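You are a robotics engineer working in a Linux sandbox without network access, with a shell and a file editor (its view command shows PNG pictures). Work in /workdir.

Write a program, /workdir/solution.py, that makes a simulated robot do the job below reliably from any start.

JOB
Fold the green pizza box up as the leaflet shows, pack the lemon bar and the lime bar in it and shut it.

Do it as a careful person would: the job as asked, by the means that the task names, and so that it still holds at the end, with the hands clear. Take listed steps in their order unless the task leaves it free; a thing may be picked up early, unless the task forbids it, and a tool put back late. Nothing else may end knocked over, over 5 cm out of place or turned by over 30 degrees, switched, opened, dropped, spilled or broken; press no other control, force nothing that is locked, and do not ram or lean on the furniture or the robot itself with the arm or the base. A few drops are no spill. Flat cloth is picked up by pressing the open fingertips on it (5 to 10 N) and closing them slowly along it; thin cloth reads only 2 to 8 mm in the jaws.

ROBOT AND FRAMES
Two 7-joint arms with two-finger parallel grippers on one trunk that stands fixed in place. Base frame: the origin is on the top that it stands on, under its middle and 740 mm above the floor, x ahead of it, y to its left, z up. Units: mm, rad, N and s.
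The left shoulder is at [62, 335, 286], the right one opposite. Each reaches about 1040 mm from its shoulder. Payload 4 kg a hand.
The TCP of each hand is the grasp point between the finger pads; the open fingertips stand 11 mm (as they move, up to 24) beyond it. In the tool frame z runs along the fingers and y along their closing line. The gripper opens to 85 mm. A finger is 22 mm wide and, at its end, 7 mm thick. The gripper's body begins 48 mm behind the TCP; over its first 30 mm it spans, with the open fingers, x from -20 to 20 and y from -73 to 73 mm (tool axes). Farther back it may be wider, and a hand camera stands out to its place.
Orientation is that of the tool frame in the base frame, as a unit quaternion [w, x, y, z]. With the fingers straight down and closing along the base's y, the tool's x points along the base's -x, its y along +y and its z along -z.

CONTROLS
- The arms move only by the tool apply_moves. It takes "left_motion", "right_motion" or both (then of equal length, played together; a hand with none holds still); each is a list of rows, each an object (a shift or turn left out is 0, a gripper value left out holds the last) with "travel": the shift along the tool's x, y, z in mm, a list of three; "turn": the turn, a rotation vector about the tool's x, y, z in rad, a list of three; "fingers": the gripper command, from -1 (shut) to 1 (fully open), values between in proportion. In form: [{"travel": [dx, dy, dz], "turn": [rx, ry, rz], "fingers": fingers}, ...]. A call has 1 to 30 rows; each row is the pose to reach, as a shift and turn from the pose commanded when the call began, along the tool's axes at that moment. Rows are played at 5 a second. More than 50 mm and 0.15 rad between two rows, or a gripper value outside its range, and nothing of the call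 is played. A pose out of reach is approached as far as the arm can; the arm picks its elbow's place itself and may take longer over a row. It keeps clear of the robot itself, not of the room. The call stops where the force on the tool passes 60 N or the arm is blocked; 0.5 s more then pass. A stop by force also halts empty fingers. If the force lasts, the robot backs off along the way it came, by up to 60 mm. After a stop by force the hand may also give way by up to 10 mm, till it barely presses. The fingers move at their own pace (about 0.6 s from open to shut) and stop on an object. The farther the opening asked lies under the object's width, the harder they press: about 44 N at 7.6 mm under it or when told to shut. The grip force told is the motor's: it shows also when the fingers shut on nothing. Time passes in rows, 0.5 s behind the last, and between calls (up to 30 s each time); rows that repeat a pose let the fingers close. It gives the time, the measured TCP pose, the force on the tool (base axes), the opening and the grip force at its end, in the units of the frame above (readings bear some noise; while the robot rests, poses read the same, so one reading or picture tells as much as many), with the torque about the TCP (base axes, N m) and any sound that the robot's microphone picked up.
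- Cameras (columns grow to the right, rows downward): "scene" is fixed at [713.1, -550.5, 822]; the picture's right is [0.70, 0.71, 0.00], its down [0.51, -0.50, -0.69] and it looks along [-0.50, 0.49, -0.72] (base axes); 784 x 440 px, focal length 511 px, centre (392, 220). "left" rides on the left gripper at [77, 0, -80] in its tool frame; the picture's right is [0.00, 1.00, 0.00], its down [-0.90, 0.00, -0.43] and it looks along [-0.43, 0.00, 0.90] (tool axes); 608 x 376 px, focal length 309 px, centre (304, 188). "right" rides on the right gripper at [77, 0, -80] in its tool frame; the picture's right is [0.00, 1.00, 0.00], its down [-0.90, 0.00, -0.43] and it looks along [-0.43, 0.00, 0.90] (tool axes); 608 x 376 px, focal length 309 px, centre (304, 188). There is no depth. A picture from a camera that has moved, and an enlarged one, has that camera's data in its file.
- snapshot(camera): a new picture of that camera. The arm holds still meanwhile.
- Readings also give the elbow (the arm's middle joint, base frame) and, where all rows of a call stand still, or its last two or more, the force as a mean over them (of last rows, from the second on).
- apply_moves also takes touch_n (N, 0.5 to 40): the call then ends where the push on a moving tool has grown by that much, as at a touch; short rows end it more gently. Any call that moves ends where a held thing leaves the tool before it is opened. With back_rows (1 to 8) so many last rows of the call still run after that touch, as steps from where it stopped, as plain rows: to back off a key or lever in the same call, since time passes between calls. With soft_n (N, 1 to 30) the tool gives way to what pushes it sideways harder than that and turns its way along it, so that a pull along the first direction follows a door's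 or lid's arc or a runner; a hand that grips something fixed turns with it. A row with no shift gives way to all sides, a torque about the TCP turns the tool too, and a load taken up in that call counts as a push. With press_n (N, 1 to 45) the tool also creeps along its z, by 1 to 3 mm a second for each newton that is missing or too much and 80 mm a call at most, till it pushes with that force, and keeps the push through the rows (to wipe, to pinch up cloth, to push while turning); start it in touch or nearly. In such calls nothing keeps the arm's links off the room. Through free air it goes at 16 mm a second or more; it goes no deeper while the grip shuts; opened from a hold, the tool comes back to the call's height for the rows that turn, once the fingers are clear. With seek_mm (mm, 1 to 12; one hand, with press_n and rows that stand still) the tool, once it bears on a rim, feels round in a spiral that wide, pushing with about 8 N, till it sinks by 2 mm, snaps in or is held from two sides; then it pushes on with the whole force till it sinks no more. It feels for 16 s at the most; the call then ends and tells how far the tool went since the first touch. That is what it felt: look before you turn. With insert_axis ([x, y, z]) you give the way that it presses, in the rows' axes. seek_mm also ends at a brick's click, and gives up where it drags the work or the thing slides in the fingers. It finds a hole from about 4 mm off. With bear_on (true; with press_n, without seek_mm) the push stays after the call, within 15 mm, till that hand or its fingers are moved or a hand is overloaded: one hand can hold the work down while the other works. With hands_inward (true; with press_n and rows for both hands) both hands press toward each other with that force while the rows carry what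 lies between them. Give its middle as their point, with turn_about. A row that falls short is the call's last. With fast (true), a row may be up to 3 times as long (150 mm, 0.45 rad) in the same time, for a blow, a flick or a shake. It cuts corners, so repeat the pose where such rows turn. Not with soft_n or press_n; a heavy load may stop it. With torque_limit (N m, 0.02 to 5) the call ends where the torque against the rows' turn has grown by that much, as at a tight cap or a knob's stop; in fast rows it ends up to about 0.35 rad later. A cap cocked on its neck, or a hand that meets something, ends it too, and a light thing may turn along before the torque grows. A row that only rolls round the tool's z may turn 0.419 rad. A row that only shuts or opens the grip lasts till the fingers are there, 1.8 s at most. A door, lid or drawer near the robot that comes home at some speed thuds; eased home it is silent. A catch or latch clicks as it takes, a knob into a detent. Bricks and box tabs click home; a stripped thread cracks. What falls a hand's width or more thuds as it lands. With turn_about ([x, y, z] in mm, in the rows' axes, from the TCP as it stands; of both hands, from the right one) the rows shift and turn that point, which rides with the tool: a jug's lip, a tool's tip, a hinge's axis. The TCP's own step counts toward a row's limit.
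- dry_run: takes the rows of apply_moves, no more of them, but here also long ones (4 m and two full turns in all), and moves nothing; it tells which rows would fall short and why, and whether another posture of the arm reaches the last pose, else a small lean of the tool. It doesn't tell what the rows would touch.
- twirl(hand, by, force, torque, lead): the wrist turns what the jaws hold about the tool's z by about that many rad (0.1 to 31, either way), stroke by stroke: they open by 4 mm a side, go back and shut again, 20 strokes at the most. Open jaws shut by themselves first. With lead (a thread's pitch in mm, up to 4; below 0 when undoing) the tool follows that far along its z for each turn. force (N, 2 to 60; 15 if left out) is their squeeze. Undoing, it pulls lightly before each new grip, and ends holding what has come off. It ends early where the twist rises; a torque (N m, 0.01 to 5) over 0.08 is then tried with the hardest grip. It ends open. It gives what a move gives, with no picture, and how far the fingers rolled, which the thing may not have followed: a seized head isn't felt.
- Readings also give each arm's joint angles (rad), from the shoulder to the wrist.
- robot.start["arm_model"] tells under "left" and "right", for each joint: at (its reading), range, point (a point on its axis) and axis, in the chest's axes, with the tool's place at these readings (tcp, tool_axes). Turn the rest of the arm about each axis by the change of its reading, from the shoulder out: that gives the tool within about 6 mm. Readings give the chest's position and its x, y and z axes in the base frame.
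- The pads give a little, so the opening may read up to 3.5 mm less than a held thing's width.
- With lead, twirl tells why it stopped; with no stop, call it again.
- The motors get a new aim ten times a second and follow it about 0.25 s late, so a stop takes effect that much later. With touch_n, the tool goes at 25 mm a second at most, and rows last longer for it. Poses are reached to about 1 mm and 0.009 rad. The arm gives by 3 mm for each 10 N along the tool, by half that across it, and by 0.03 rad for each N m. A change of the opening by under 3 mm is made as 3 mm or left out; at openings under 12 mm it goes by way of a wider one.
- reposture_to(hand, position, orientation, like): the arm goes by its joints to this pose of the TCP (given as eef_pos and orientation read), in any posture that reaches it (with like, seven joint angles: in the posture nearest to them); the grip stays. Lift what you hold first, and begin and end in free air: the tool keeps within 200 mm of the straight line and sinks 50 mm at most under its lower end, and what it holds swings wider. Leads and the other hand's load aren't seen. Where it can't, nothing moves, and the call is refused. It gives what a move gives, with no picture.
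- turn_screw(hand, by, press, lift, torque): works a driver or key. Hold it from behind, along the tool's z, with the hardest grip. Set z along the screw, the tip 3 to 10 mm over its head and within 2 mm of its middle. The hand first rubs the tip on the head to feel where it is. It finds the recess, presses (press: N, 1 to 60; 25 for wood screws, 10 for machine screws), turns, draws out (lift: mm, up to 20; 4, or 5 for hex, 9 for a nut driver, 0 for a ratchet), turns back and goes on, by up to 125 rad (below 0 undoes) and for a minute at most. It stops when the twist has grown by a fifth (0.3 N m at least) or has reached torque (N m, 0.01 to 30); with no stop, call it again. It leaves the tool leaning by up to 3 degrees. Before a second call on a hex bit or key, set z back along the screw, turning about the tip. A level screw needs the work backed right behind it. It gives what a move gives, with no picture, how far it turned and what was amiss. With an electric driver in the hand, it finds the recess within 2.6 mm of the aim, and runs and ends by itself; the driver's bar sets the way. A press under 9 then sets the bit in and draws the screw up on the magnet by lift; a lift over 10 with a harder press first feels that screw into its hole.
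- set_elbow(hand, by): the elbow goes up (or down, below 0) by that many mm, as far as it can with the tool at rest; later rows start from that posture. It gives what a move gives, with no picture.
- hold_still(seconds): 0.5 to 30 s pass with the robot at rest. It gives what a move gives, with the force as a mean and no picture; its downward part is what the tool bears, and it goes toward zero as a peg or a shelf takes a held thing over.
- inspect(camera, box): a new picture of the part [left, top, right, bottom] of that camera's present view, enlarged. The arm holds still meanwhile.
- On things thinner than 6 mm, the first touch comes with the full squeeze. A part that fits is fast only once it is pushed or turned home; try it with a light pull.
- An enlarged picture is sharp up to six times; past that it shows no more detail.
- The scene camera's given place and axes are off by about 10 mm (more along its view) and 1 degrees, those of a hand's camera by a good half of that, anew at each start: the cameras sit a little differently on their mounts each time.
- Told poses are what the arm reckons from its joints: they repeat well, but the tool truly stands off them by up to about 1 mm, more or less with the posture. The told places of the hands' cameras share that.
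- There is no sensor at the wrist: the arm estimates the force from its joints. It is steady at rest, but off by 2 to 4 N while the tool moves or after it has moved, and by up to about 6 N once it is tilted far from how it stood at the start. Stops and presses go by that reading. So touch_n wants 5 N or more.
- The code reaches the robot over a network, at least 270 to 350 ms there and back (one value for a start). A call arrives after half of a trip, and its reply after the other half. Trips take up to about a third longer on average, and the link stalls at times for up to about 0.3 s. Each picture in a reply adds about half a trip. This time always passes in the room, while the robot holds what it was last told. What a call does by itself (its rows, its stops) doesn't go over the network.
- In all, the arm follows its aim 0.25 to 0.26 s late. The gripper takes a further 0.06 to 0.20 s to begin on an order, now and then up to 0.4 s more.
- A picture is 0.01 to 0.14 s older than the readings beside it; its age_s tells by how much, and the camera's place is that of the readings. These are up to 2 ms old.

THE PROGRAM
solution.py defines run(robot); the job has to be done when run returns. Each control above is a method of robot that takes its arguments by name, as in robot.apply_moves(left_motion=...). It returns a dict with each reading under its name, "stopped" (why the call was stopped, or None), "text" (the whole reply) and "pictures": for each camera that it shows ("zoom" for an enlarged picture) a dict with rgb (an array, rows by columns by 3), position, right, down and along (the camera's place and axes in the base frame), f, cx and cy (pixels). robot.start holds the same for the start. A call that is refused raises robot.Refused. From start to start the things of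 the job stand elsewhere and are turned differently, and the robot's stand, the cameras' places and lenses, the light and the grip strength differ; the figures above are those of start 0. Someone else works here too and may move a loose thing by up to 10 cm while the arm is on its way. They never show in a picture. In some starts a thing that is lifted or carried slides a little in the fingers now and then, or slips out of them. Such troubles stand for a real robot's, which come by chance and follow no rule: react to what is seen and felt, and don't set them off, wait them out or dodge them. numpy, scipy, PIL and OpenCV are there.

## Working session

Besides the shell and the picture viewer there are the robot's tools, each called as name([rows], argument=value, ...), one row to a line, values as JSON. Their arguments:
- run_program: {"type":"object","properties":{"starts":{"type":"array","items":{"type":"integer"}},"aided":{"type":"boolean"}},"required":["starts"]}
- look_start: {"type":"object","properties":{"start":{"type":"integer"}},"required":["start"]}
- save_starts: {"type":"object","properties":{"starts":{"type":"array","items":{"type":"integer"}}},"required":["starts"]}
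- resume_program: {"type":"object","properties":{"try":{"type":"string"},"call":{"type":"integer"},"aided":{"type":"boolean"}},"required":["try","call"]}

Start 0 reads:
time: 0.0
left_eef_pos: [505.3, 445.1, 311.7]
left_orientation: [0.001, 0.0, 1.0, -0.001]
left_contact_force: [0.0, 0.0, 0.0]
left_wrist_torque: [0.0, 0.0, 0.0]
left_gripper_width: 85.2
left_gripper_force: 0.0
left_joint angles: [0.323, 0.454, 0.92, 1.414, -0.361, 1.447, -2.552]
left_elbow: [242.0, 277.1, 661.9]
right_eef_pos: [456.9, -53.2, 237.3]
right_orientation: [0.001, 0.001, 1.0, 0.0]
right_contact_force: [0.0, 0.0, 0.0]
right_wrist_torque: [0.0, 0.0, 0.0]
right_gripper_width: 85.2
right_gripper_force: 0.1
right_joint angles: [0.37, 0.503, -0.374, 1.461, 0.19, 1.213, 2.37]
right_elbow: [248.9, -263.0, 656.1]
chest position: [0.2, -0.0, 285.9]
chest axes: [[1.0, -0.0002, 0.0], [0.0002, 1.0, 0.0], [0.0, 0.0, 1.0]]
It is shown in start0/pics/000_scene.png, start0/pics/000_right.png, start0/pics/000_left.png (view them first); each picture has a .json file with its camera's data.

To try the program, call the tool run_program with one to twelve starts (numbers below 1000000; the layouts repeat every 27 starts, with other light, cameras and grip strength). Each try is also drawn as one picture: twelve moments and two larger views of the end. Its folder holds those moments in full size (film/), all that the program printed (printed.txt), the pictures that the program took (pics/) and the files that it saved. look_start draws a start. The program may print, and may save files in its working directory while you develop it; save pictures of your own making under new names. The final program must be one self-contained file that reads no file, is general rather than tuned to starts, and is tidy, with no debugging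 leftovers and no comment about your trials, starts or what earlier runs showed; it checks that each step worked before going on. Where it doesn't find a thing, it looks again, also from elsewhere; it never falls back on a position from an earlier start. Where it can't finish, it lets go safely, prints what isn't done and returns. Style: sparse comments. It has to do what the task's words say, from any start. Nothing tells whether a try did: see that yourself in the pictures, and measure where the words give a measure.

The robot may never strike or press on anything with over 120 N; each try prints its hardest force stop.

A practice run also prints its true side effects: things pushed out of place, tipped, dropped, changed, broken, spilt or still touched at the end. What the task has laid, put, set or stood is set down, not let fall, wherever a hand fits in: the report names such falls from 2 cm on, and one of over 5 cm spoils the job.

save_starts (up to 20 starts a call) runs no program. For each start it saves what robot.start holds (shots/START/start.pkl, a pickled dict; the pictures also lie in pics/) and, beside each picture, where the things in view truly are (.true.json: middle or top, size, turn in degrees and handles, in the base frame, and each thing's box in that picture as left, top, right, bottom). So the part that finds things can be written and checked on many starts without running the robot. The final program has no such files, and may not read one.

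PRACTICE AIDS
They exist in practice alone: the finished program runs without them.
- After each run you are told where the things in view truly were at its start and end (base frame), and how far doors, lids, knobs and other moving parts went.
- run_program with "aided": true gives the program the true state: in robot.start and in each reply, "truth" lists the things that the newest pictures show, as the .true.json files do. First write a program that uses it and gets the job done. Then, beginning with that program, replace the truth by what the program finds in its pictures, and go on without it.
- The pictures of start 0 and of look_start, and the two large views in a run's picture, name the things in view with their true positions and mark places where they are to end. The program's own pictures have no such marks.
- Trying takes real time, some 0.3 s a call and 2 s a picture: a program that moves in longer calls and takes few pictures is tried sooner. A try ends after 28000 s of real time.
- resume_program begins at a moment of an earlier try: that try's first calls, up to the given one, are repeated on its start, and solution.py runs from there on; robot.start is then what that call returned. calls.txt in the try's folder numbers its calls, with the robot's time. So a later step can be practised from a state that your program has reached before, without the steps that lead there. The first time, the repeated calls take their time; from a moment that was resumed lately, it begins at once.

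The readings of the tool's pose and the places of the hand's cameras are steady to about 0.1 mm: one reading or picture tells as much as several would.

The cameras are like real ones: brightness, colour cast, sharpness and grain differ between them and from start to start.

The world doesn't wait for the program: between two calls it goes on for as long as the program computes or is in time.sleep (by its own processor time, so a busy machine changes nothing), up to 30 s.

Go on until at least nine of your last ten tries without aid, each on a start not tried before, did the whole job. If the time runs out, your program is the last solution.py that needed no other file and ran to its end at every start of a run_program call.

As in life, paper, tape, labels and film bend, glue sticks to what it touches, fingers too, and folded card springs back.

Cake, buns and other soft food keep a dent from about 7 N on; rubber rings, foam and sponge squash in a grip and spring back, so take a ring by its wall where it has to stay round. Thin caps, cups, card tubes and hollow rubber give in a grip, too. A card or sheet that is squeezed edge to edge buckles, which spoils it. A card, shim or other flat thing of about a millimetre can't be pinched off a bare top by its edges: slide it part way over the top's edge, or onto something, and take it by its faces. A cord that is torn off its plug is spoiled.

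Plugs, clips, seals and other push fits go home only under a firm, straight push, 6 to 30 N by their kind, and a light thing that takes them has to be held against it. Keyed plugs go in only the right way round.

```bash
cd /workdir; ls -laR . | head -50; cat start0/pics/*.json; nproc; free -g; python3 -V
```

```text
.:
total 16
drwxr-xr-x  4 agent agent 4096 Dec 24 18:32 .
drwxr-xr-x 22 root  root  4096 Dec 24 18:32 ..
drwxr-xr-x  2 agent agent 4096 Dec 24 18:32 pics
drwxr-xr-x  3 agent agent 4096 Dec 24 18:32 start0

./pics:
total 8
drwxr-xr-x 2 agent agent 4096 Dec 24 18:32 .
drwxr-xr-x 4 agent agent 4096 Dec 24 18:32 ..

./start0:
total 12
drwxr-xr-x 3 agent agent 4096 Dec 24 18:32 .
drwxr-xr-x 4 agent agent 4096 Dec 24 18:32 ..
drwxr-xr-x 2 agent agent 4096 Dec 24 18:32 pics

./start0/pics:
total 1080
drwxr-xr-x 2 agent agent   4096 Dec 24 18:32 .
drwxr-xr-x 3 agent agent   4096 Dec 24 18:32 ..
-rw-r--r-- 1 agent agent    193 Jan  1  1970 000_left.json
-rw-r--r-- 1 agent agent 275049 Jan  1  1970 000_left.png
-rw-r--r-- 1 agent agent    193 Jan  1  1970 000_right.json
-rw-r--r-- 1 agent agent 303401 Jan  1  1970 000_right.png
-rw-r--r-- 1 agent agent    195 Jan  1  1970 000_scene.json
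-rw-r--r-- 1 agent agent 496124 Jan  1  1970 000_scene.png
{"position": [427.9, 444.3, 391.9], "right": [-0.0006, 1.0, -0.0012], "down": [0.9014, 0.001, 0.4329], "along": [0.4329, -0.0008, -0.9014], "f": 308.7, "cx": 304.0, "cy": 188.0, "age_s": 0.034}{"position": [380.2, -53.0, 317.6], "right": [0.0003, 1.0, -0.0009], "down": [0.9016, 0.0001, 0.4326], "along": [0.4326, -0.0009, -0.9016], "f": 308.7, "cx": 304.0, "cy": 188.0, "age_s": 0.044}{"position": [713.1, -550.5, 822.0], "right": [0.7002, 0.7139, 0.0], "down": [0.5137, -0.5038, -0.6945], "along": [-0.4958, 0.4863, -0.7195], "f": 511.3, "cx": 392.0, "cy": 220.0, "age_s": 0.027}2
               total        used        free      shared  buff/cache   available
Mem:               3           0           3           0           0           3
Swap:              0           0           0
Python 3.13.15
```

View /workdir/start0/pics/000_scene.png

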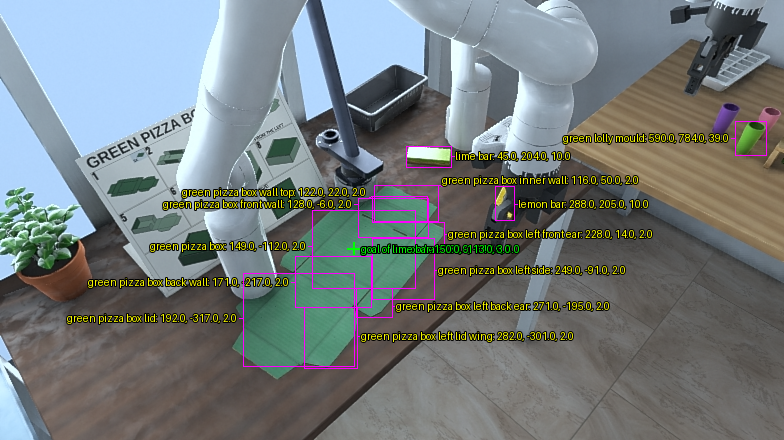

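View /workdir/start0/pics/000_right.png

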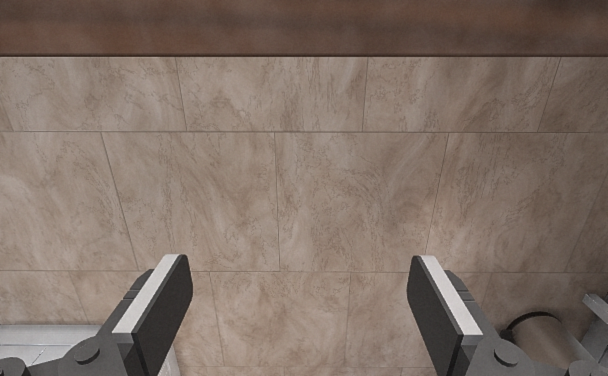

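View /workdir/start0/pics/000_left.png

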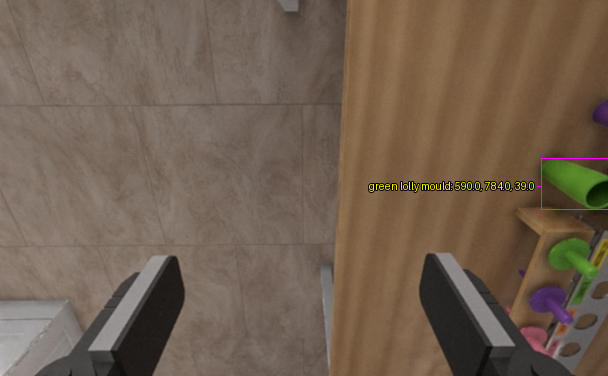

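save_starts(starts=[0,1,2,3,4,5,6,7,8,9,10,11,12,13])

```text
shots/0: start.pkl, pics/000_scene.true.json, pics/000_right.true.json, pics/000_left.true.json
shots/1: start.pkl, pics/000_scene.true.json, pics/000_right.true.json, pics/000_left.true.json
shots/2: start.pkl, pics/000_scene.true.json, pics/000_right.true.json, pics/000_left.true.json
shots/3: start.pkl, pics/000_scene.true.json, pics/000_right.true.json, pics/000_left.true.json
shots/4: start.pkl, pics/000_scene.true.json, pics/000_right.true.json, pics/000_left.true.json
shots/5: start.pkl, pics/000_scene.true.json, pics/000_right.true.json, pics/000_left.true.json
shots/6: start.pkl, pics/000_scene.true.json, pics/000_right.true.json, pics/000_left.true.json
shots/7: start.pkl, pics/000_scene.true.json, pics/000_right.true.json, pics/000_left.true.json
shots/8: start.pkl, pics/000_scene.true.json, pics/000_right.true.json, pics/000_left.true.json
shots/9: start.pkl, pics/000_scene.true.json, pics/000_right.true.json, pics/000_left.true.json
shots/10: start.pkl, pics/000_scene.true.json, pics/000_right.true.json, pics/000_left.true.json
shots/11: start.pkl, pics/000_scene.true.json, pics/000_right.true.json, pics/000_left.true.json
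shots/12: start.pkl, pics/000_scene.true.json, pics/000_right.true.json, pics/000_left.true.json
shots/13: start.pkl, pics/000_scene.true.json, pics/000_right.true.json, pics/000_left.true.json
```

look_start(start=1)

```text
time: 0.0
left_eef_pos: [439.3, 136.9, 243.7]
left_orientation: [0.0, 0.0, 1.0, 0.0]
left_contact_force: [0.0, 0.0, 0.0]
left_wrist_torque: [0.0, 0.0, 0.0]
left_gripper_width: 85.1
left_gripper_force: 0.0
left_joint angles: [0.056, 0.4, -0.583, 1.644, 0.234, 1.169, 2.447]
left_elbow: [221.0, 326.9, 674.9]
right_eef_pos: [478.7, -256.8, 255.3]
right_orientation: [0.0, 0.0, 1.0, 0.0]
right_contact_force: [0.0, 0.0, 0.0]
right_wrist_torque: [0.0, 0.0, 0.0]
right_gripper_width: 85.1
right_gripper_force: 0.1
right_joint angles: [-0.449, 0.48, -0.929, 1.614, 0.4, 1.25, 2.588]
right_elbow: [228.1, -419.1, 661.0]
chest position: [0.1, -0.1, 285.8]
chest axes: [[1.0, 0.0, 0.0], [0.0, 1.0, 0.0], [0.0, 0.0, 1.0]]
pictures: runs/002_start1/pics/000_scene.png, runs/002_start1/pics/000_right.png, runs/002_start1/pics/000_left.png
```

save_starts(starts=[14,15,16,17,18,19,20,21,22,23,24,25,26])

```text
shots/14: start.pkl, pics/000_scene.true.json, pics/000_right.true.json, pics/000_left.true.json
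shots/15: start.pkl, pics/000_scene.true.json, pics/000_right.true.json, pics/000_left.true.json
shots/16: start.pkl, pics/000_scene.true.json, pics/000_right.true.json, pics/000_left.true.json
shots/17: start.pkl, pics/000_scene.true.json, pics/000_right.true.json, pics/000_left.true.json
shots/18: start.pkl, pics/000_scene.true.json, pics/000_right.true.json, pics/000_left.true.json
shots/19: start.pkl, pics/000_scene.true.json, pics/000_right.true.json, pics/000_left.true.json
shots/20: start.pkl, pics/000_scene.true.json, pics/000_right.true.json, pics/000_left.true.json
shots/21: start.pkl, pics/000_scene.true.json, pics/000_right.true.json, pics/000_left.true.json
shots/22: start.pkl, pics/000_scene.true.json, pics/000_right.true.json, pics/000_left.true.json
shots/23: start.pkl, pics/000_scene.true.json, pics/000_right.true.json, pics/000_left.true.json
shots/24: start.pkl, pics/000_scene.true.json, pics/000_right.true.json, pics/000_left.true.json
shots/25: start.pkl, pics/000_scene.true.json, pics/000_right.true.json, pics/000_left.true.json
shots/26: start.pkl, pics/000_scene.true.json, pics/000_right.true.json, pics/000_left.true.json
```

```bash
cd /workdir; cat shots/0/pics/000_scene.true.json; ls shots/0/pics; python3 -c "
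import pickle
s=pickle.load(open('shots/0/start.pkl','rb'))
for k,v in s.items():
    if k!='pictures': print(k, v)
print(s['pictures'].keys(), s['pictures']['scene'].keys())
"
```

```text
{"time_s": 0.0, "things": [{"name": "green pizza box", "centre": [149.0, -112.0, 2.0], "size": [153.0, 163.0, 3.0], "yaw": -168.0, "tilt": 0, "foot_top_z": [0.0, 3.0], "box": [312, 210, 415, 288]}, {"name": "lemon bar", "centre": [288.0, 205.0, 10.0], "size": [49.0, 109.0, 19.0], "yaw": -160.0, "tilt": 0, "foot_top_z": [0.0, 19.0], "box": [495, 186, 514, 220]}, {"name": "green pizza box inside", "top": [150.0, -113.0, 3.0], "size": [126.0, 126.0], "yaw": -168.0}, {"name": "lime bar", "centre": [45.0, 204.0, 10.0], "size": [49.0, 109.0, 19.0], "yaw": -53.0, "tilt": 0, "foot_top_z": [0.0, 19.0], "box": [406, 146, 451, 167]}, {"name": "green pizza box left side", "centre": [249.0, -91.0, 2.0], "moves": "turns", "axis": [0.2, -0.98, 0.0], "pivot": [224.0, -96.0, 2.0], "now": -0.0, "shut_open": [90.0, 0.0], "box": [372, 238, 434, 299]}, {"name": "green pizza box left back ear", "centre": [271.0, -195.0, 2.0], "handles": [[265.0, -219.0, 2.0]], "moves": "turns", "axis": [-0.98, -0.2, 0.0], "pivot": [266.0, -167.0, 2.0], "now": 0.0, "shut_open": [90.0, 0.0], "box": [356, 288, 392, 317]}, {"name": "green pizza box left front ear", "centre": [228.0, 14.0, 2.0], "handles": [[213.0, 35.0, 2.0]], "moves": "turns", "axis": [0.98, 0.2, 0.0], "pivot": [234.0, -14.0, 2.0], "now": -0.0, "shut_open": [90.0, 0.0], "box": [415, 222, 444, 247]}, {"name": "green pizza box left lid wing", "centre": [282.0, -301.0, 2.0], "handles": [[300.0, -310.0, 2.0]], "moves": "turns", "axis": [0.2, -0.98, 0.0], "pivot": [262.0, -302.0, 2.0], "now": 0.0, "shut_open": [90.0, 0.0], "box": [304, 307, 357, 368]}, {"name": "green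 pizza box back wall", "centre": [171.0, -217.0, 2.0], "moves": "turns", "axis": [-0.98, -0.2, 0.0], "pivot": [166.0, -191.0, 2.0], "now": -0.0, "shut_open": [90.0, 0.0], "box": [295, 256, 371, 307]}, {"name": "green pizza box front wall", "centre": [128.0, -6.0, 2.0], "moves": "turns", "axis": [0.98, 0.2, 0.0], "pivot": [133.0, -32.0, 2.0], "now": -0.0, "shut_open": [90.0, 0.0], "box": [358, 198, 428, 237]}, {"name": "green pizza box wall top", "centre": [122.0, 22.0, 2.0], "moves": "turns", "axis": [0.98, 0.2, 0.0], "pivot": [123.0, 18.0, 2.0], "now": -0.0, "shut_open": [90.0, 0.0], "box": [372, 196, 427, 222]}, {"name": "green pizza box inner wall", "centre": [116.0, 50.0, 2.0], "handles": [[113.0, 66.0, 2.0]], "moves": "turns", "axis": [0.98, 0.2, 0.0], "pivot": [121.0, 25.0, 2.0], "now": 0.0, "shut_open": [90.0, 0.0], "box": [374, 185, 438, 221]}, {"name": "green pizza box lid", "centre": [192.0, -317.0, 2.0], "moves": "turns", "axis": [-0.98, -0.2, 0.0], "pivot": [176.0, -241.0, 2.0], "now": 0.0, "shut_open": [90.0, 0.0], "box": [243, 273, 354, 366]}, {"name": "green lolly mould", "centre": [590.0, 784.0, 39.0], "size": [39.0, 39.0, 78.0], "yaw": 0.0, "tilt": 0, "foot_top_z": [0.0, 78.0], "box": [735, 121, 766, 155]}]}000_left.json
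000_left.png
000_left.true.json
000_right.json
000_right.png
000_right.true.json
000_scene.json
000_scene.png
000_scene.true.json
stopped None
text time: 0.0
left_eef_pos: [505.3, 445.1, 311.7]
left_orientation: [0.001, 0.0, 1.0, -0.001]
left_contact_force: [0.0, 0.0, 0.0]
left_wrist_torque: [0.0, 0.0, 0.0]
left_gripper_width: 85.2
left_gripper_force: 0.0
left_joint angles: [0.323, 0.454, 0.92, 1.414, -0.361, 1.447, -2.552]
left_elbow: [242.0, 277.1, 661.9]
right_eef_pos: [456.9, -53.2, 237.3]
right_orientation: [0.001, 0.001, 1.0, 0.0]
right_contact_force: [0.0, 0.0, 0.0]
right_wrist_torque: [0.0, 0.0, 0.0]
right_gripper_width: 85.2
right_gripper_force: 0.1
right_joint angles: [0.37, 0.503, -0.374, 1.461, 0.19, 1.213, 2.37]
right_elbow: [248.9, -263.0, 656.1]
chest position: [0.2, -0.0, 285.9]
chest axes: [[1.0, -0.0002, 0.0], [0.0002, 1.0, 0.0], [0.0, 0.0, 1.0]]
time 0.0
left_eef_pos [505.3, 445.1, 311.7]
left_orientation [0.001, 0.0, 1.0, -0.001]
left_contact_force [0.0, 0.0, 0.0]
left_wrist_torque [0.0, 0.0, 0.0]
left_gripper_width 85.2
left_gripper_force 0.0
left_joint angles [0.323, 0.454, 0.92, 1.414, -0.361, 1.447, -2.552]
left_elbow [242.0, 277.1, 661.9]
right_eef_pos [456.9, -53.2, 237.3]
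right_orientation [0.001, 0.001, 1.0, 0.0]
right_contact_force [0.0, 0.0, 0.0]
right_wrist_torque [0.0, 0.0, 0.0]
right_gripper_width 85.2
right_gripper_force 0.1
right_joint angles [0.37, 0.503, -0.374, 1.461, 0.19, 1.213, 2.37]
right_elbow [248.9, -263.0, 656.1]
chest position [0.2, -0.0, 285.9]
chest axes [[1.0, -0.0002, 0.0], [0.0002, 1.0, 0.0], [0.0, 0.0, 1.0]]
arm_model {'left': {'at': [0.32341, 0.45448, 0.91979, 1.41337, -0.36146, 1.44758, -2.55097], 'range': [[-3.05433, 3.05433], [-2.19911, 2.19911], [-3.05433, 3.05433], [0.03491, 2.53073], [-3.05433, 3.05433], [-2.04204, 2.04204], [-3.05433, 3.05433]], 'point': [[60.0, 330.0, -128.3], [61.7, 335.1, 0.0], [151.3, 311.8, 189.1], [242.0, 277.3, 375.8], [417.0, 387.3, 348.2], [504.5, 445.7, 335.3], [504.9, 445.3, 167.8]], 'axis': [[0.0, 0.0, -1.0], [0.3177, 0.9482, 0.0], [0.4163, -0.1395, 0.8985], [-0.4851, 0.8017, 0.3493], [0.8248, 0.5522, -0.1219], [-0.5565, 0.8308, -0.0019], [0.0018, -0.001, -1.0]], 'slides': [False, False, False, False, False, False, False], 'tcp': [505.1, 445.2, 25.8], 'tool_axes': [[-1.0, 0.0004, -0.0018], [0.0004, 1.0, -0.001], [0.0018, -0.001, -1.0]]}, 'right': {'at': [0.37053, 0.50248, -0.37402, 1.46102, 0.19042, 1.213, 2.37103], 'range': [[-3.05433, 3.05433], [-2.19911, 2.19911], [-3.05433, 3.05433], [0.03491, 2.53073], [-3.05433, 3.05433], [-2.04204, 2.04204], [-3.05433, 3.05433]], 'point': [[60.0, -330.0, -128.3], [61.9, -335.0, 0.0], [158.7, -304.3, 184.4], [249.1, -262.8, 369.9], [385.4, -122.2, 298.2], [456.6, -53.1, 261.2], [456.7, -53.1, 93.7]], 'axis': [[0.0, 0.0, 1.0], [-0.3621, 0.9321, 0.0], [-0.4489, -0.1744, -0.8764], [-0.6356, 0.7517, 0.176], [-0.6735, -0.6513, 0.3496], [-0.6955, 0.7185, -0.0014], [-0.0015, 0.0005, 1.0]], 'slides': [False, False, False, False, False, False, False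], 'tcp': [456.9, -53.1, -48.3], 'tool_axes': [[-1.0, 0.0014, -0.0015], [0.0014, 1.0, -0.0005], [0.0015, -0.0005, -1.0]]}}
dict_keys(['scene', 'right', 'left']) dict_keys(['position', 'right', 'down', 'along', 'f', 'cx', 'cy', 'age_s', 'rgb'])
```

View /workdir/runs/002_start1/pics/000_scene.png

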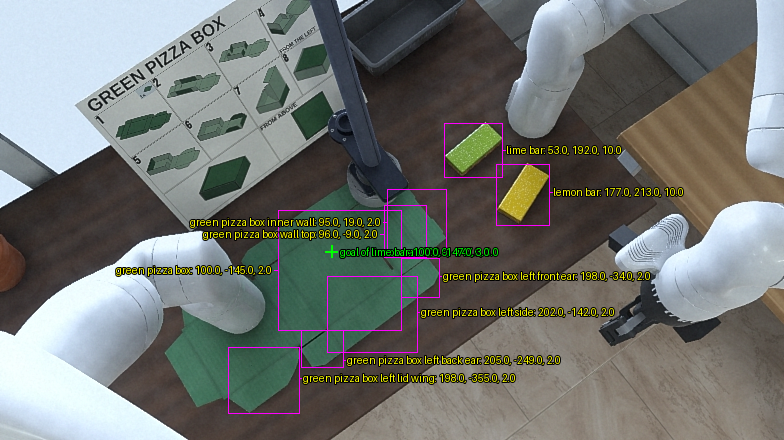

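```bash
cd /workdir; mkdir -p v; python3 -c "
import pickle,json,numpy as np
from PIL import Image, ImageDraw
for g in range(3):
    M=Image.new('RGB',(784*3,440*3))
    for k in range(9):
        i=g*9+k
        s=pickle.load(open(f'shots/{i}/start.pkl','rb'))
        im=Image.fromarray(s['pictures']['scene']['rgb']); ImageDraw.Draw(im).text((5,5),str(i),fill=(255,0,0))
        M.paste(im,((k%3)*784,(k//3)*440))
    M.resize((1764,990)).save(f'v/m{g}.png')
for i in range(27):
    s=pickle.load(open(f'shots/{i}/start.pkl','rb'))
    t={}
    for c in ['scene','left','right']:
        for x in json.load(open(f'shots/{i}/pics/000_{c}.true.json'))['things']: t[x['name']]=x
    p=s['pictures']['scene']
    print(i,'cam',p['position'],round(p['f']),s['chest position'],s['left_eef_pos'],s['right_eef_pos'])
    for n in t:
        if n in ('green pizza box','lemon bar','lime bar') or not n.startswith('green pizza'): print('     ',n,t[n].get('centre'),t[n].get('size'),t[n].get('yaw'))
"
```

```text
0 cam [ 713.1 -550.5  822. ] 511 [0.2, -0.0, 285.9] [505.3, 445.1, 311.7] [456.9, -53.2, 237.3]
      green pizza box [149.0, -112.0, 2.0] [153.0, 163.0, 3.0] -168.0
      lemon bar [288.0, 205.0, 10.0] [49.0, 109.0, 19.0] -160.0
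      lime bar [45.0, 204.0, 10.0] [49.0, 109.0, 19.0] -53.0
      green lolly mould [590.0, 784.0, 39.0] [39.0, 39.0, 78.0] 0.0
1 cam [ 373.4 -195.7 1014.9] 579 [0.1, -0.1, 285.8] [439.3, 136.9, 243.7] [478.7, -256.8, 255.3]
      green pizza box [100.0, -145.0, 2.0] [153.0, 163.0, 3.0] -178.0
      lemon bar [177.0, 213.0, 10.0] [49.0, 109.0, 19.0] 21.0
      lime bar [53.0, 192.0, 10.0] [49.0, 109.0, 19.0] 7.0
2 cam [-119.8  -80.6 1094.9] 477 [0.1, -0.0, 285.8] [543.5, -10.8, 312.5] [433.8, -453.3, 335.8]
      green pizza box [166.0, 53.0, 2.0] [153.0, 163.0, 3.0] -17.0
      lemon bar [26.0, -195.0, 10.0] [49.0, 109.0, 19.0] 34.0
      lime bar [173.0, -292.0, 10.0] [49.0, 109.0, 19.0] -170.0
      leaflet [440.0, 133.0, 133.0] [420.0, 193.0, 265.0] -93.0
      loaf tin [495.0, -280.0, 35.0] [250.0, 130.0, 70.0] -84.0
3 cam [ 375.5   -1.4 1071.7] 427 [-0.0, 0.1, 285.7] [471.6, 269.2, 336.7] [419.5, -188.8, 328.5]
      green pizza box [202.0, -124.0, 2.0] [153.0, 163.0, 3.0] -158.0
      lemon bar [236.0, 179.0, 10.0] [49.0, 109.0, 19.0] -165.0
      lime bar [-1.0, 116.0, 10.0] [49.0, 109.0, 19.0] -96.0
4 cam [ 466.  -106.5 1021.4] 604 [0.1, 0.0, 285.8] [447.2, 109.3, 259.1] [467.1, -277.8, 237.0]
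      green pizza box [160.0, -157.0, 2.0] [153.0, 163.0, 3.0] -169.0
      lemon bar [208.0, 263.0, 10.0] [49.0, 109.0, 19.0] 161.0
      lime bar [152.0, 138.0, 10.0] [49.0, 109.0, 19.0] -118.0
5 cam [-356.4  537.7  860.9] 414 [-0.1, 0.1, 285.7] [423.0, 179.6, 258.1] [425.0, -175.1, 268.2]
      green pizza box [50.0, 179.0, 2.0] [153.0, 163.0, 3.0] 5.0
      lemon bar [18.0, -181.0, 10.0] [49.0, 109.0, 19.0] 175.0
      lime bar [272.0, -172.0, 10.0] [49.0, 109.0, 19.0] 82.0
      leaflet [343.0, 239.0, 133.0] [420.0, 193.0, 265.0] -86.0
      loaf tin [445.0, -230.0, 35.0] [250.0, 130.0, 70.0] -84.0
6 cam [ 357.4 -216.9 1053.7] 542 [0.1, -0.0, 285.7] [508.6, 191.8, 254.0] [501.8, -209.4, 274.1]
      green pizza box [189.0, -163.0, 2.0] [153.0, 163.0, 3.0] -167.0
      lemon bar [156.0, 161.0, 10.0] [49.0, 109.0, 19.0] -44.0
      lime bar [27.0, 184.0, 10.0] [49.0, 109.0, 19.0] -128.0
7 cam [ 465.  -132.8 1082.1] 604 [0.0, -0.0, 285.8] [375.9, -18.0, 257.5] [512.4, -537.3, 244.7]
      green pizza box [101.0, -161.0, 2.0] [153.0, 163.0, 3.0] -172.0
      lemon bar [104.0, 98.0, 10.0] [49.0, 109.0, 19.0] 91.0
      lime bar [70.0, 198.0, 10.0] [49.0, 109.0, 19.0] 117.0
8 cam [ 421.7   82.7 1032.2] 558 [0.0, -0.1, 285.7] [437.9, 140.9, 284.7] [411.6, -204.9, 337.0]
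      green pizza box [216.0, -129.0, 2.0] [153.0, 163.0, 3.0] -177.0
      lemon bar [168.0, 221.0, 10.0] [49.0, 109.0, 19.0] 142.0
      lime bar [8.0, 149.0, 10.0] [49.0, 109.0, 19.0] -79.0
9 cam [ 435.   -75.4 1024.7] 604 [0.0, -0.1, 285.9] [448.4, 101.4, 304.0] [478.1, -258.0, 265.2]
      green pizza box [155.0, -154.0, 2.0] [153.0, 163.0, 3.0] 168.0
      lemon bar [247.0, 161.0, 10.0] [49.0, 109.0, 19.0] -146.0
      lime bar [40.0, 167.0, 10.0] [49.0, 109.0, 19.0] 72.0
10 cam [ 331.5  -55.6 1069.9] 486 [-0.0, -0.0, 286.0] [538.9, 71.7, 330.7] [478.6, -259.2, 270.7]
      green pizza box [206.0, -179.0, 2.0] [153.0, 163.0, 3.0] -163.0
      lemon bar [149.0, 112.0, 10.0] [49.0, 109.0, 19.0] -126.0
      lime bar [20.0, 144.0, 10.0] [49.0, 109.0, 19.0] 136.0
11 cam [ 316.  -165.9 1035.8] 604 [-0.0, -0.1, 285.7] [418.3, 192.0, 265.3] [487.3, -240.5, 274.3]
      green pizza box [174.0, -176.0, 2.0] [153.0, 163.0, 3.0] 171.0
      lemon bar [134.0, 115.0, 10.0] [49.0, 109.0, 19.0] 98.0
      lime bar [159.0, 227.0, 10.0] [49.0, 109.0, 19.0] -47.0
12 cam [ 285.4  245.9 1006.7] 455 [0.1, 0.0, 285.8] [410.3, 208.0, 283.8] [450.1, -93.7, 300.4]
      green pizza box [188.0, -116.0, 2.0] [153.0, 163.0, 3.0] -167.0
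      lemon bar [226.0, 226.0, 10.0] [49.0, 109.0, 19.0] -40.0
      lime bar [115.0, 125.0, 10.0] [49.0, 109.0, 19.0] -11.0
13 cam [ 262.6 -843.4  721. ] 486 [0.0, -0.2, 285.9] [477.5, 259.3, 327.1] [368.7, -74.0, 338.4]
      green pizza box [237.0, -127.0, 2.0] [153.0, 163.0, 3.0] -176.0
      lemon bar [230.0, 144.0, 10.0] [49.0, 109.0, 19.0] 155.0
      lime bar [69.0, 211.0, 10.0] [49.0, 109.0, 19.0] 21.0
14 cam [ 425.4   40.5 1077.1] 475 [-0.0, 0.1, 285.8] [465.4, 280.8, 279.2] [432.2, -156.7, 334.4]
      green pizza box [182.0, -98.0, 2.0] [153.0, 163.0, 3.0] -151.0
      lemon bar [169.0, 279.0, 10.0] [49.0, 109.0, 19.0] -168.0
      lime bar [235.0, 110.0, 10.0] [49.0, 109.0, 19.0] -108.0
15 cam [-1576.7  2244.3   582.4] 604 [0.1, -0.1, 285.7] [439.5, 137.0, 241.3] [434.8, -149.7, 323.6]
      green pizza box [217.0, 118.0, 2.0] [153.0, 163.0, 3.0] 17.0
      lemon bar [22.0, -172.0, 10.0] [49.0, 109.0, 19.0] -178.0
      lime bar [317.0, -205.0, 10.0] [49.0, 109.0, 19.0] 129.0
      leaflet [467.0, 216.0, 133.0] [420.0, 193.0, 265.0] -87.0
      loaf tin [495.0, -280.0, 35.0] [250.0, 130.0, 70.0] -84.0
16 cam [-615.3  897.6  860.3] 604 [0.2, 0.2, 285.7] [446.1, 110.7, 297.7] [431.9, -329.9, 241.1]
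      green pizza box [48.0, 151.0, 2.0] [153.0, 163.0, 3.0] 2.0
      lemon bar [58.0, -177.0, 10.0] [49.0, 109.0, 19.0] 4.0
      lime bar [263.0, -208.0, 10.0] [49.0, 109.0, 19.0] -58.0
      loaf tin [445.0, -230.0, 35.0] [250.0, 130.0, 70.0] -84.0
      leaflet [357.0, 196.0, 133.0] [420.0, 193.0, 265.0] -87.0
17 cam [-118.6  -40.8 1086.4] 395 [-0.1, -0.1, 285.8] [429.5, 164.0, 263.9] [532.9, -291.1, 247.8]
      green pizza box [187.0, 111.0, 2.0] [153.0, 163.0, 3.0] -3.0
      lemon bar [45.0, -147.0, 10.0] [49.0, 109.0, 19.0] 51.0
      lime bar [212.0, -126.0, 10.0] [49.0, 109.0, 19.0] 83.0
      leaflet [428.0, 165.0, 133.0] [420.0, 193.0, 265.0] -89.0
      loaf tin [445.0, -230.0, 35.0] [250.0, 130.0, 70.0] -84.0
18 cam [-290.5  168.8 1477.9] 604 [0.1, 0.0, 285.9] [373.2, -46.4, 278.4] [391.1, -584.7, 341.3]
      green pizza box [167.0, 1.0, 2.0] [153.0, 163.0, 3.0] 12.0
      lemon bar [-5.0, -216.0, 10.0] [49.0, 109.0, 19.0] -19.0
      lime bar [181.0, -254.0, 10.0] [49.0, 109.0, 19.0] -12.0
      leaflet [440.0, 198.0, 133.0] [420.0, 193.0, 265.0] -100.0
      loaf tin [495.0, -280.0, 35.0] [250.0, 130.0, 70.0] -84.0
19 cam [-213.1 -614.6  764.5] 604 [0.0, 0.2, 285.6] [541.3, 49.5, 327.2] [446.9, -399.4, 231.8]
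      green pizza box [161.0, 138.0, 2.0] [153.0, 163.0, 3.0] -3.0
      lemon bar [216.0, -281.0, 10.0] [49.0, 109.0, 19.0] 22.0
      lime bar [42.0, -147.0, 10.0] [49.0, 109.0, 19.0] 68.0
      loaf tin [495.0, -280.0, 35.0] [250.0, 130.0, 70.0] -84.0
      leaflet [430.0, 244.0, 133.0] [420.0, 193.0, 265.0] -93.0
20 cam [ 370.2 -239.1 1009.6] 604 [-0.0, 0.0, 286.0] [587.8, 64.1, 264.0] [375.3, -265.7, 323.7]
      green pizza box [87.0, -158.0, 2.0] [153.0, 163.0, 3.0] -171.0
      lemon bar [287.0, 126.0, 10.0] [49.0, 109.0, 19.0] -17.0
      lime bar [170.0, 142.0, 10.0] [49.0, 109.0, 19.0] -85.0
21 cam [ 607.9  951.8 1203. ] 604 [0.0, 0.1, 285.9] [65.2, 801.6, 243.5] [374.7, 37.3, 340.0]
      green pizza box [222.0, 272.0, 2.0] [153.0, 163.0, 3.0] 170.0
      lemon bar [161.0, 528.0, 10.0] [49.0, 109.0, 19.0] -73.0
      lime bar [30.0, 652.0, 10.0] [49.0, 109.0, 19.0] 30.0
      loaf tin [-245.0, 630.0, 35.0] [250.0, 130.0, 70.0] 96.0
22 cam [ 477.8  -29.3 1362.7] 604 [0.0, 0.1, 285.6] [434.9, 150.0, 298.5] [449.4, -305.7, 272.2]
      green pizza box [215.0, -148.0, 2.0] [153.0, 163.0, 3.0] -174.0
      lemon bar [206.0, 187.0, 10.0] [49.0, 109.0, 19.0] -61.0
      lime bar [199.0, 90.0, 10.0] [49.0, 109.0, 19.0] 93.0
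23 cam [-174.3 -209.9 1122.9] 457 [-0.1, 0.0, 285.8] [375.9, -9.4, 270.6] [481.1, -446.5, 312.5]
      green pizza box [179.0, 78.0, 2.0] [153.0, 163.0, 3.0] 36.0
      lemon bar [-1.0, -163.0, 10.0] [49.0, 109.0, 19.0] 154.0
      lime bar [140.0, -189.0, 10.0] [49.0, 109.0, 19.0] 177.0
      leaflet [477.0, 81.0, 133.0] [420.0, 193.0, 265.0] -91.0
      loaf tin [495.0, -280.0, 35.0] [250.0, 130.0, 70.0] -84.0
24 cam [ 333.1 -203.5  997.2] 506 [0.0, -0.0, 285.6] [448.2, 100.5, 318.6] [459.2, -290.8, 309.2]
      green pizza box [232.0, -163.0, 2.0] [153.0, 163.0, 3.0] 179.0
      lemon bar [255.0, 114.0, 10.0] [49.0, 109.0, 19.0] 42.0
      lime bar [124.0, 127.0, 10.0] [49.0, 109.0, 19.0] -9.0
25 cam [ 301.9  -42.3 1101.1] 604 [-0.0, -0.1, 285.6] [437.3, 142.0, 325.9] [465.0, -281.8, 286.5]
      green pizza box [148.0, -166.0, 2.0] [153.0, 163.0, 3.0] -165.0
      lemon bar [259.0, 112.0, 10.0] [49.0, 109.0, 19.0] 108.0
      lime bar [202.0, 260.0, 10.0] [49.0, 109.0, 19.0] 86.0
26 cam [ 313.7  -19.6 1017.5] 496 [-0.1, -0.0, 285.7] [446.7, 107.6, 271.7] [452.5, -301.2, 237.6]
      green pizza box [203.0, -123.0, 2.0] [153.0, 163.0, 3.0] 179.0
      lemon bar [242.0, 140.0, 10.0] [49.0, 109.0, 19.0] -119.0
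      lime bar [19.0, 144.0, 10.0] [49.0, 109.0, 19.0] 160.0
```

View /workdir/v/m0.png

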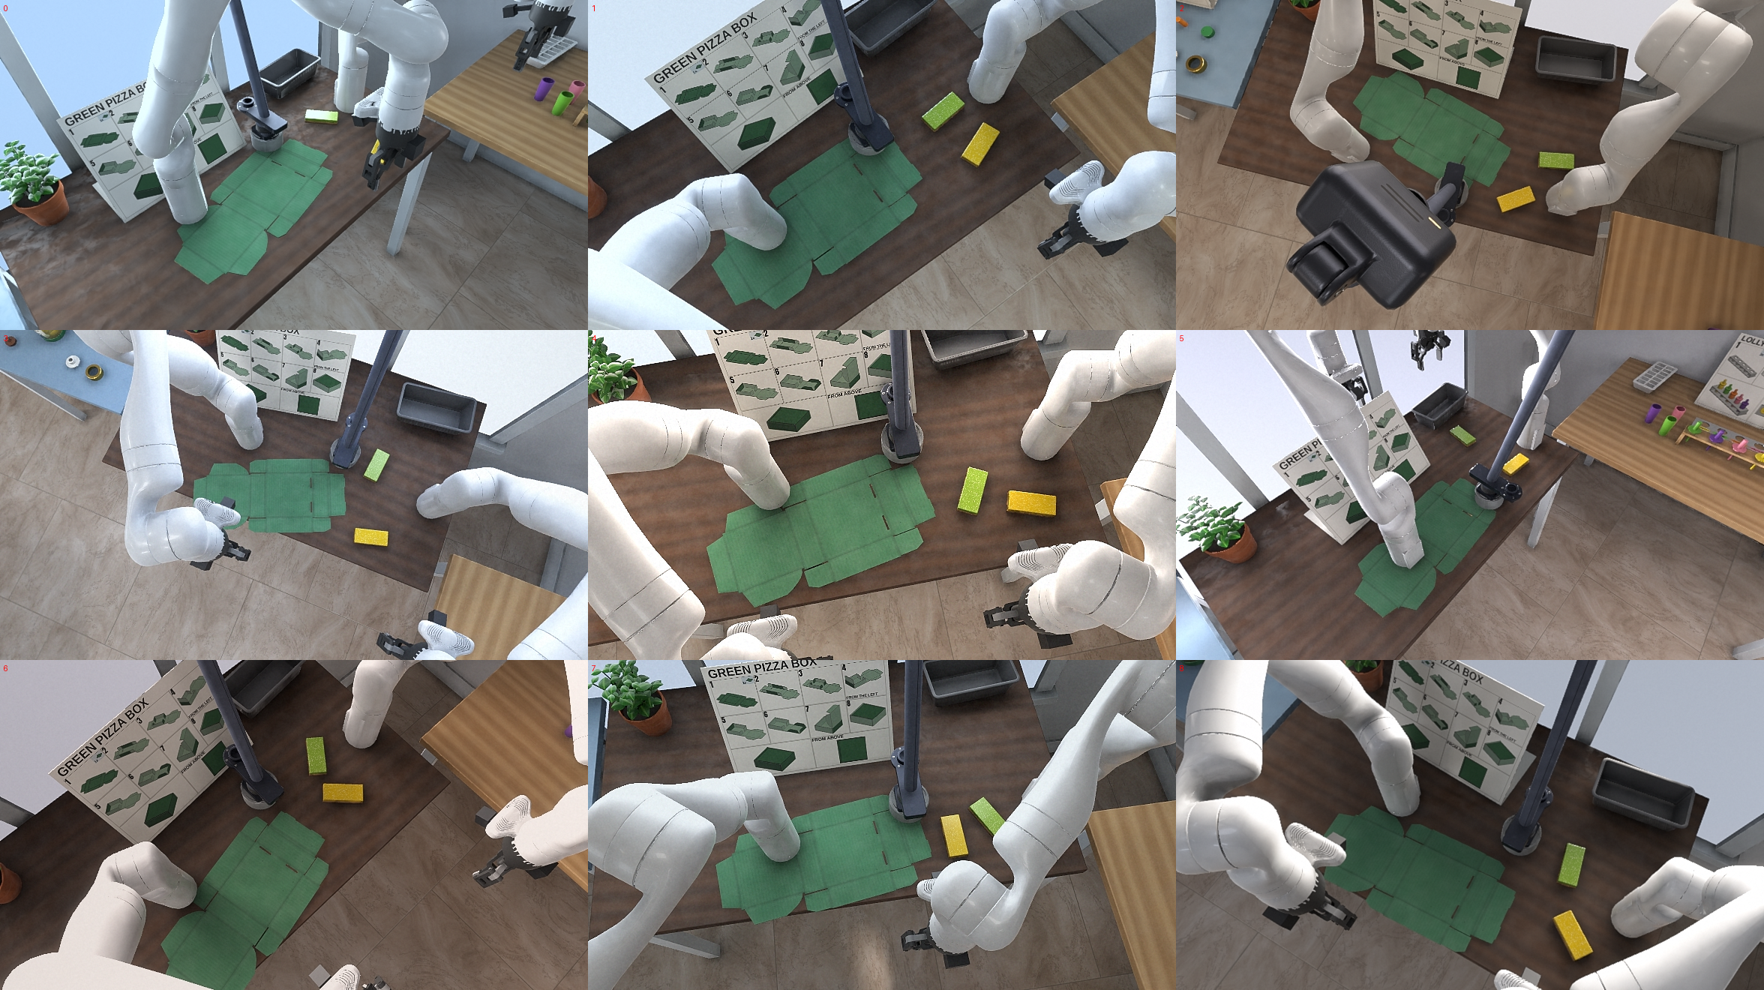

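View /workdir/v/m1.png

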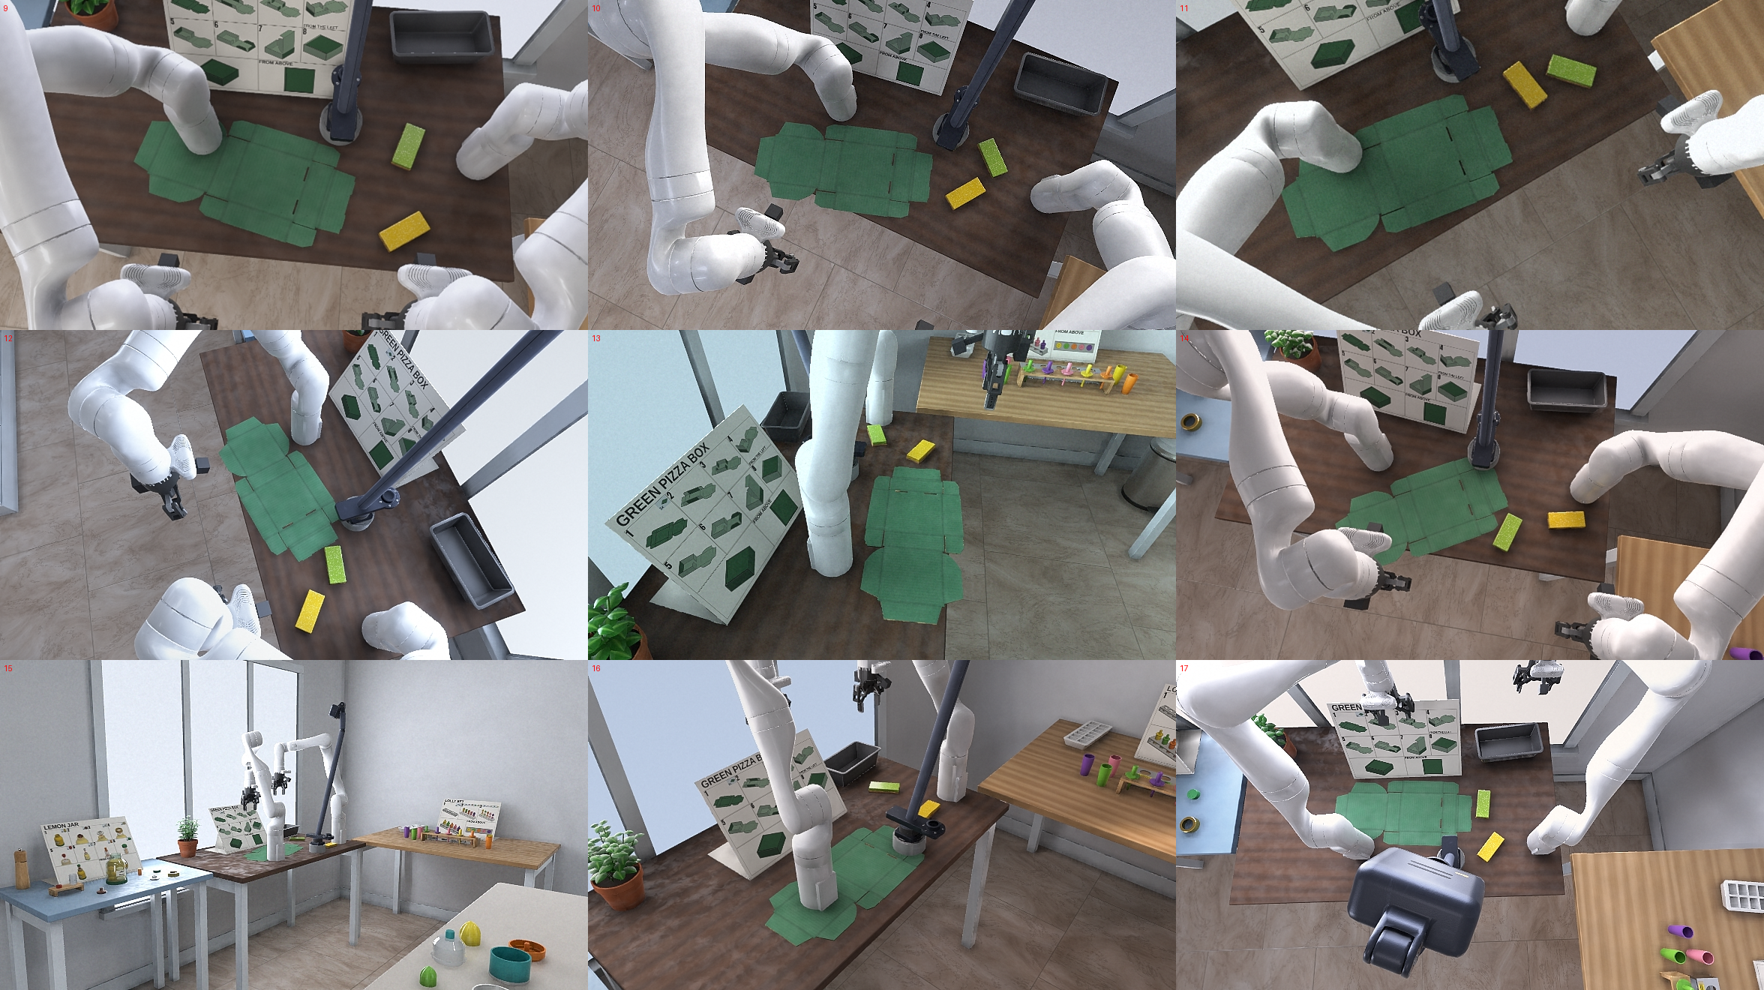

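View /workdir/v/m2.png

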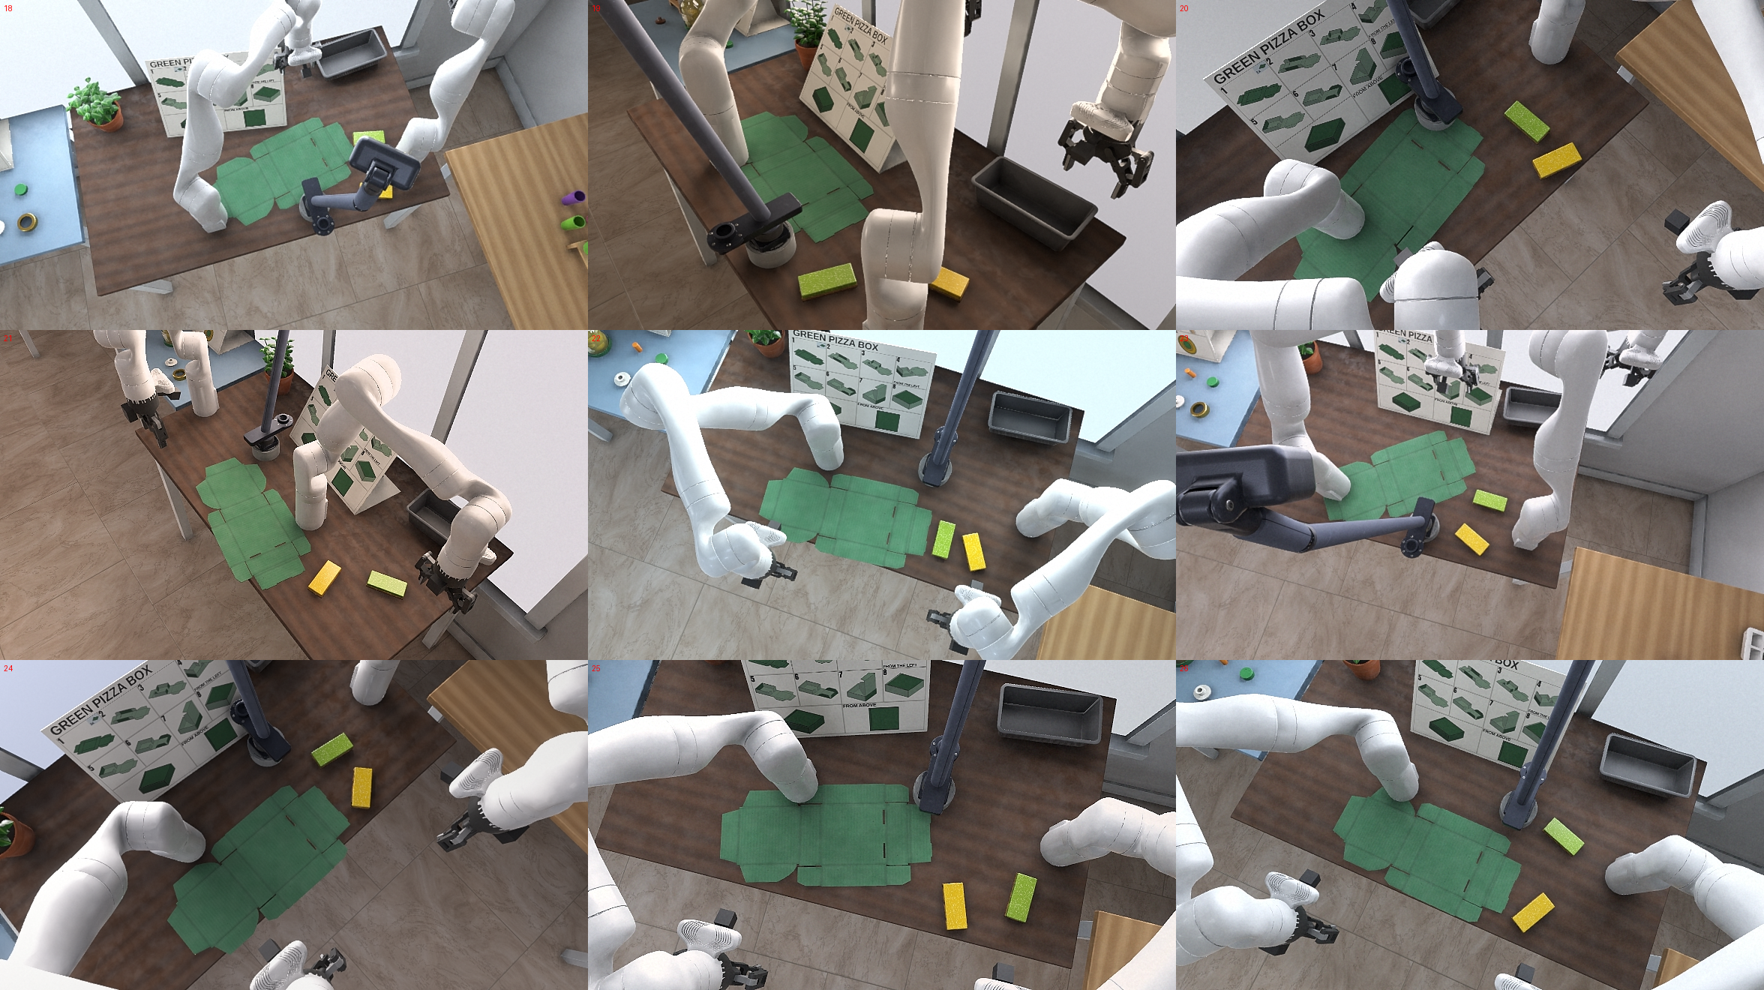

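```bash
cd /workdir; cat > solution.py <<'EOF'
import numpy as np, json
from PIL import Image
def run(robot):
    print(json.dumps(robot.start.get('truth'),indent=0))
    for i,b in enumerate([(150,0,290,80),(270,0,410,80),(160,60,300,150),(270,50,410,150),(160,170,330,360),(300,160,470,350)]):
        r=robot.inspect(camera='scene',box=list(b))
        Image.fromarray(r['pictures']['zoom']['rgb']).save(f'z{i}.png')
        print(r['text'])
EOF
```

```text
(no output)
```

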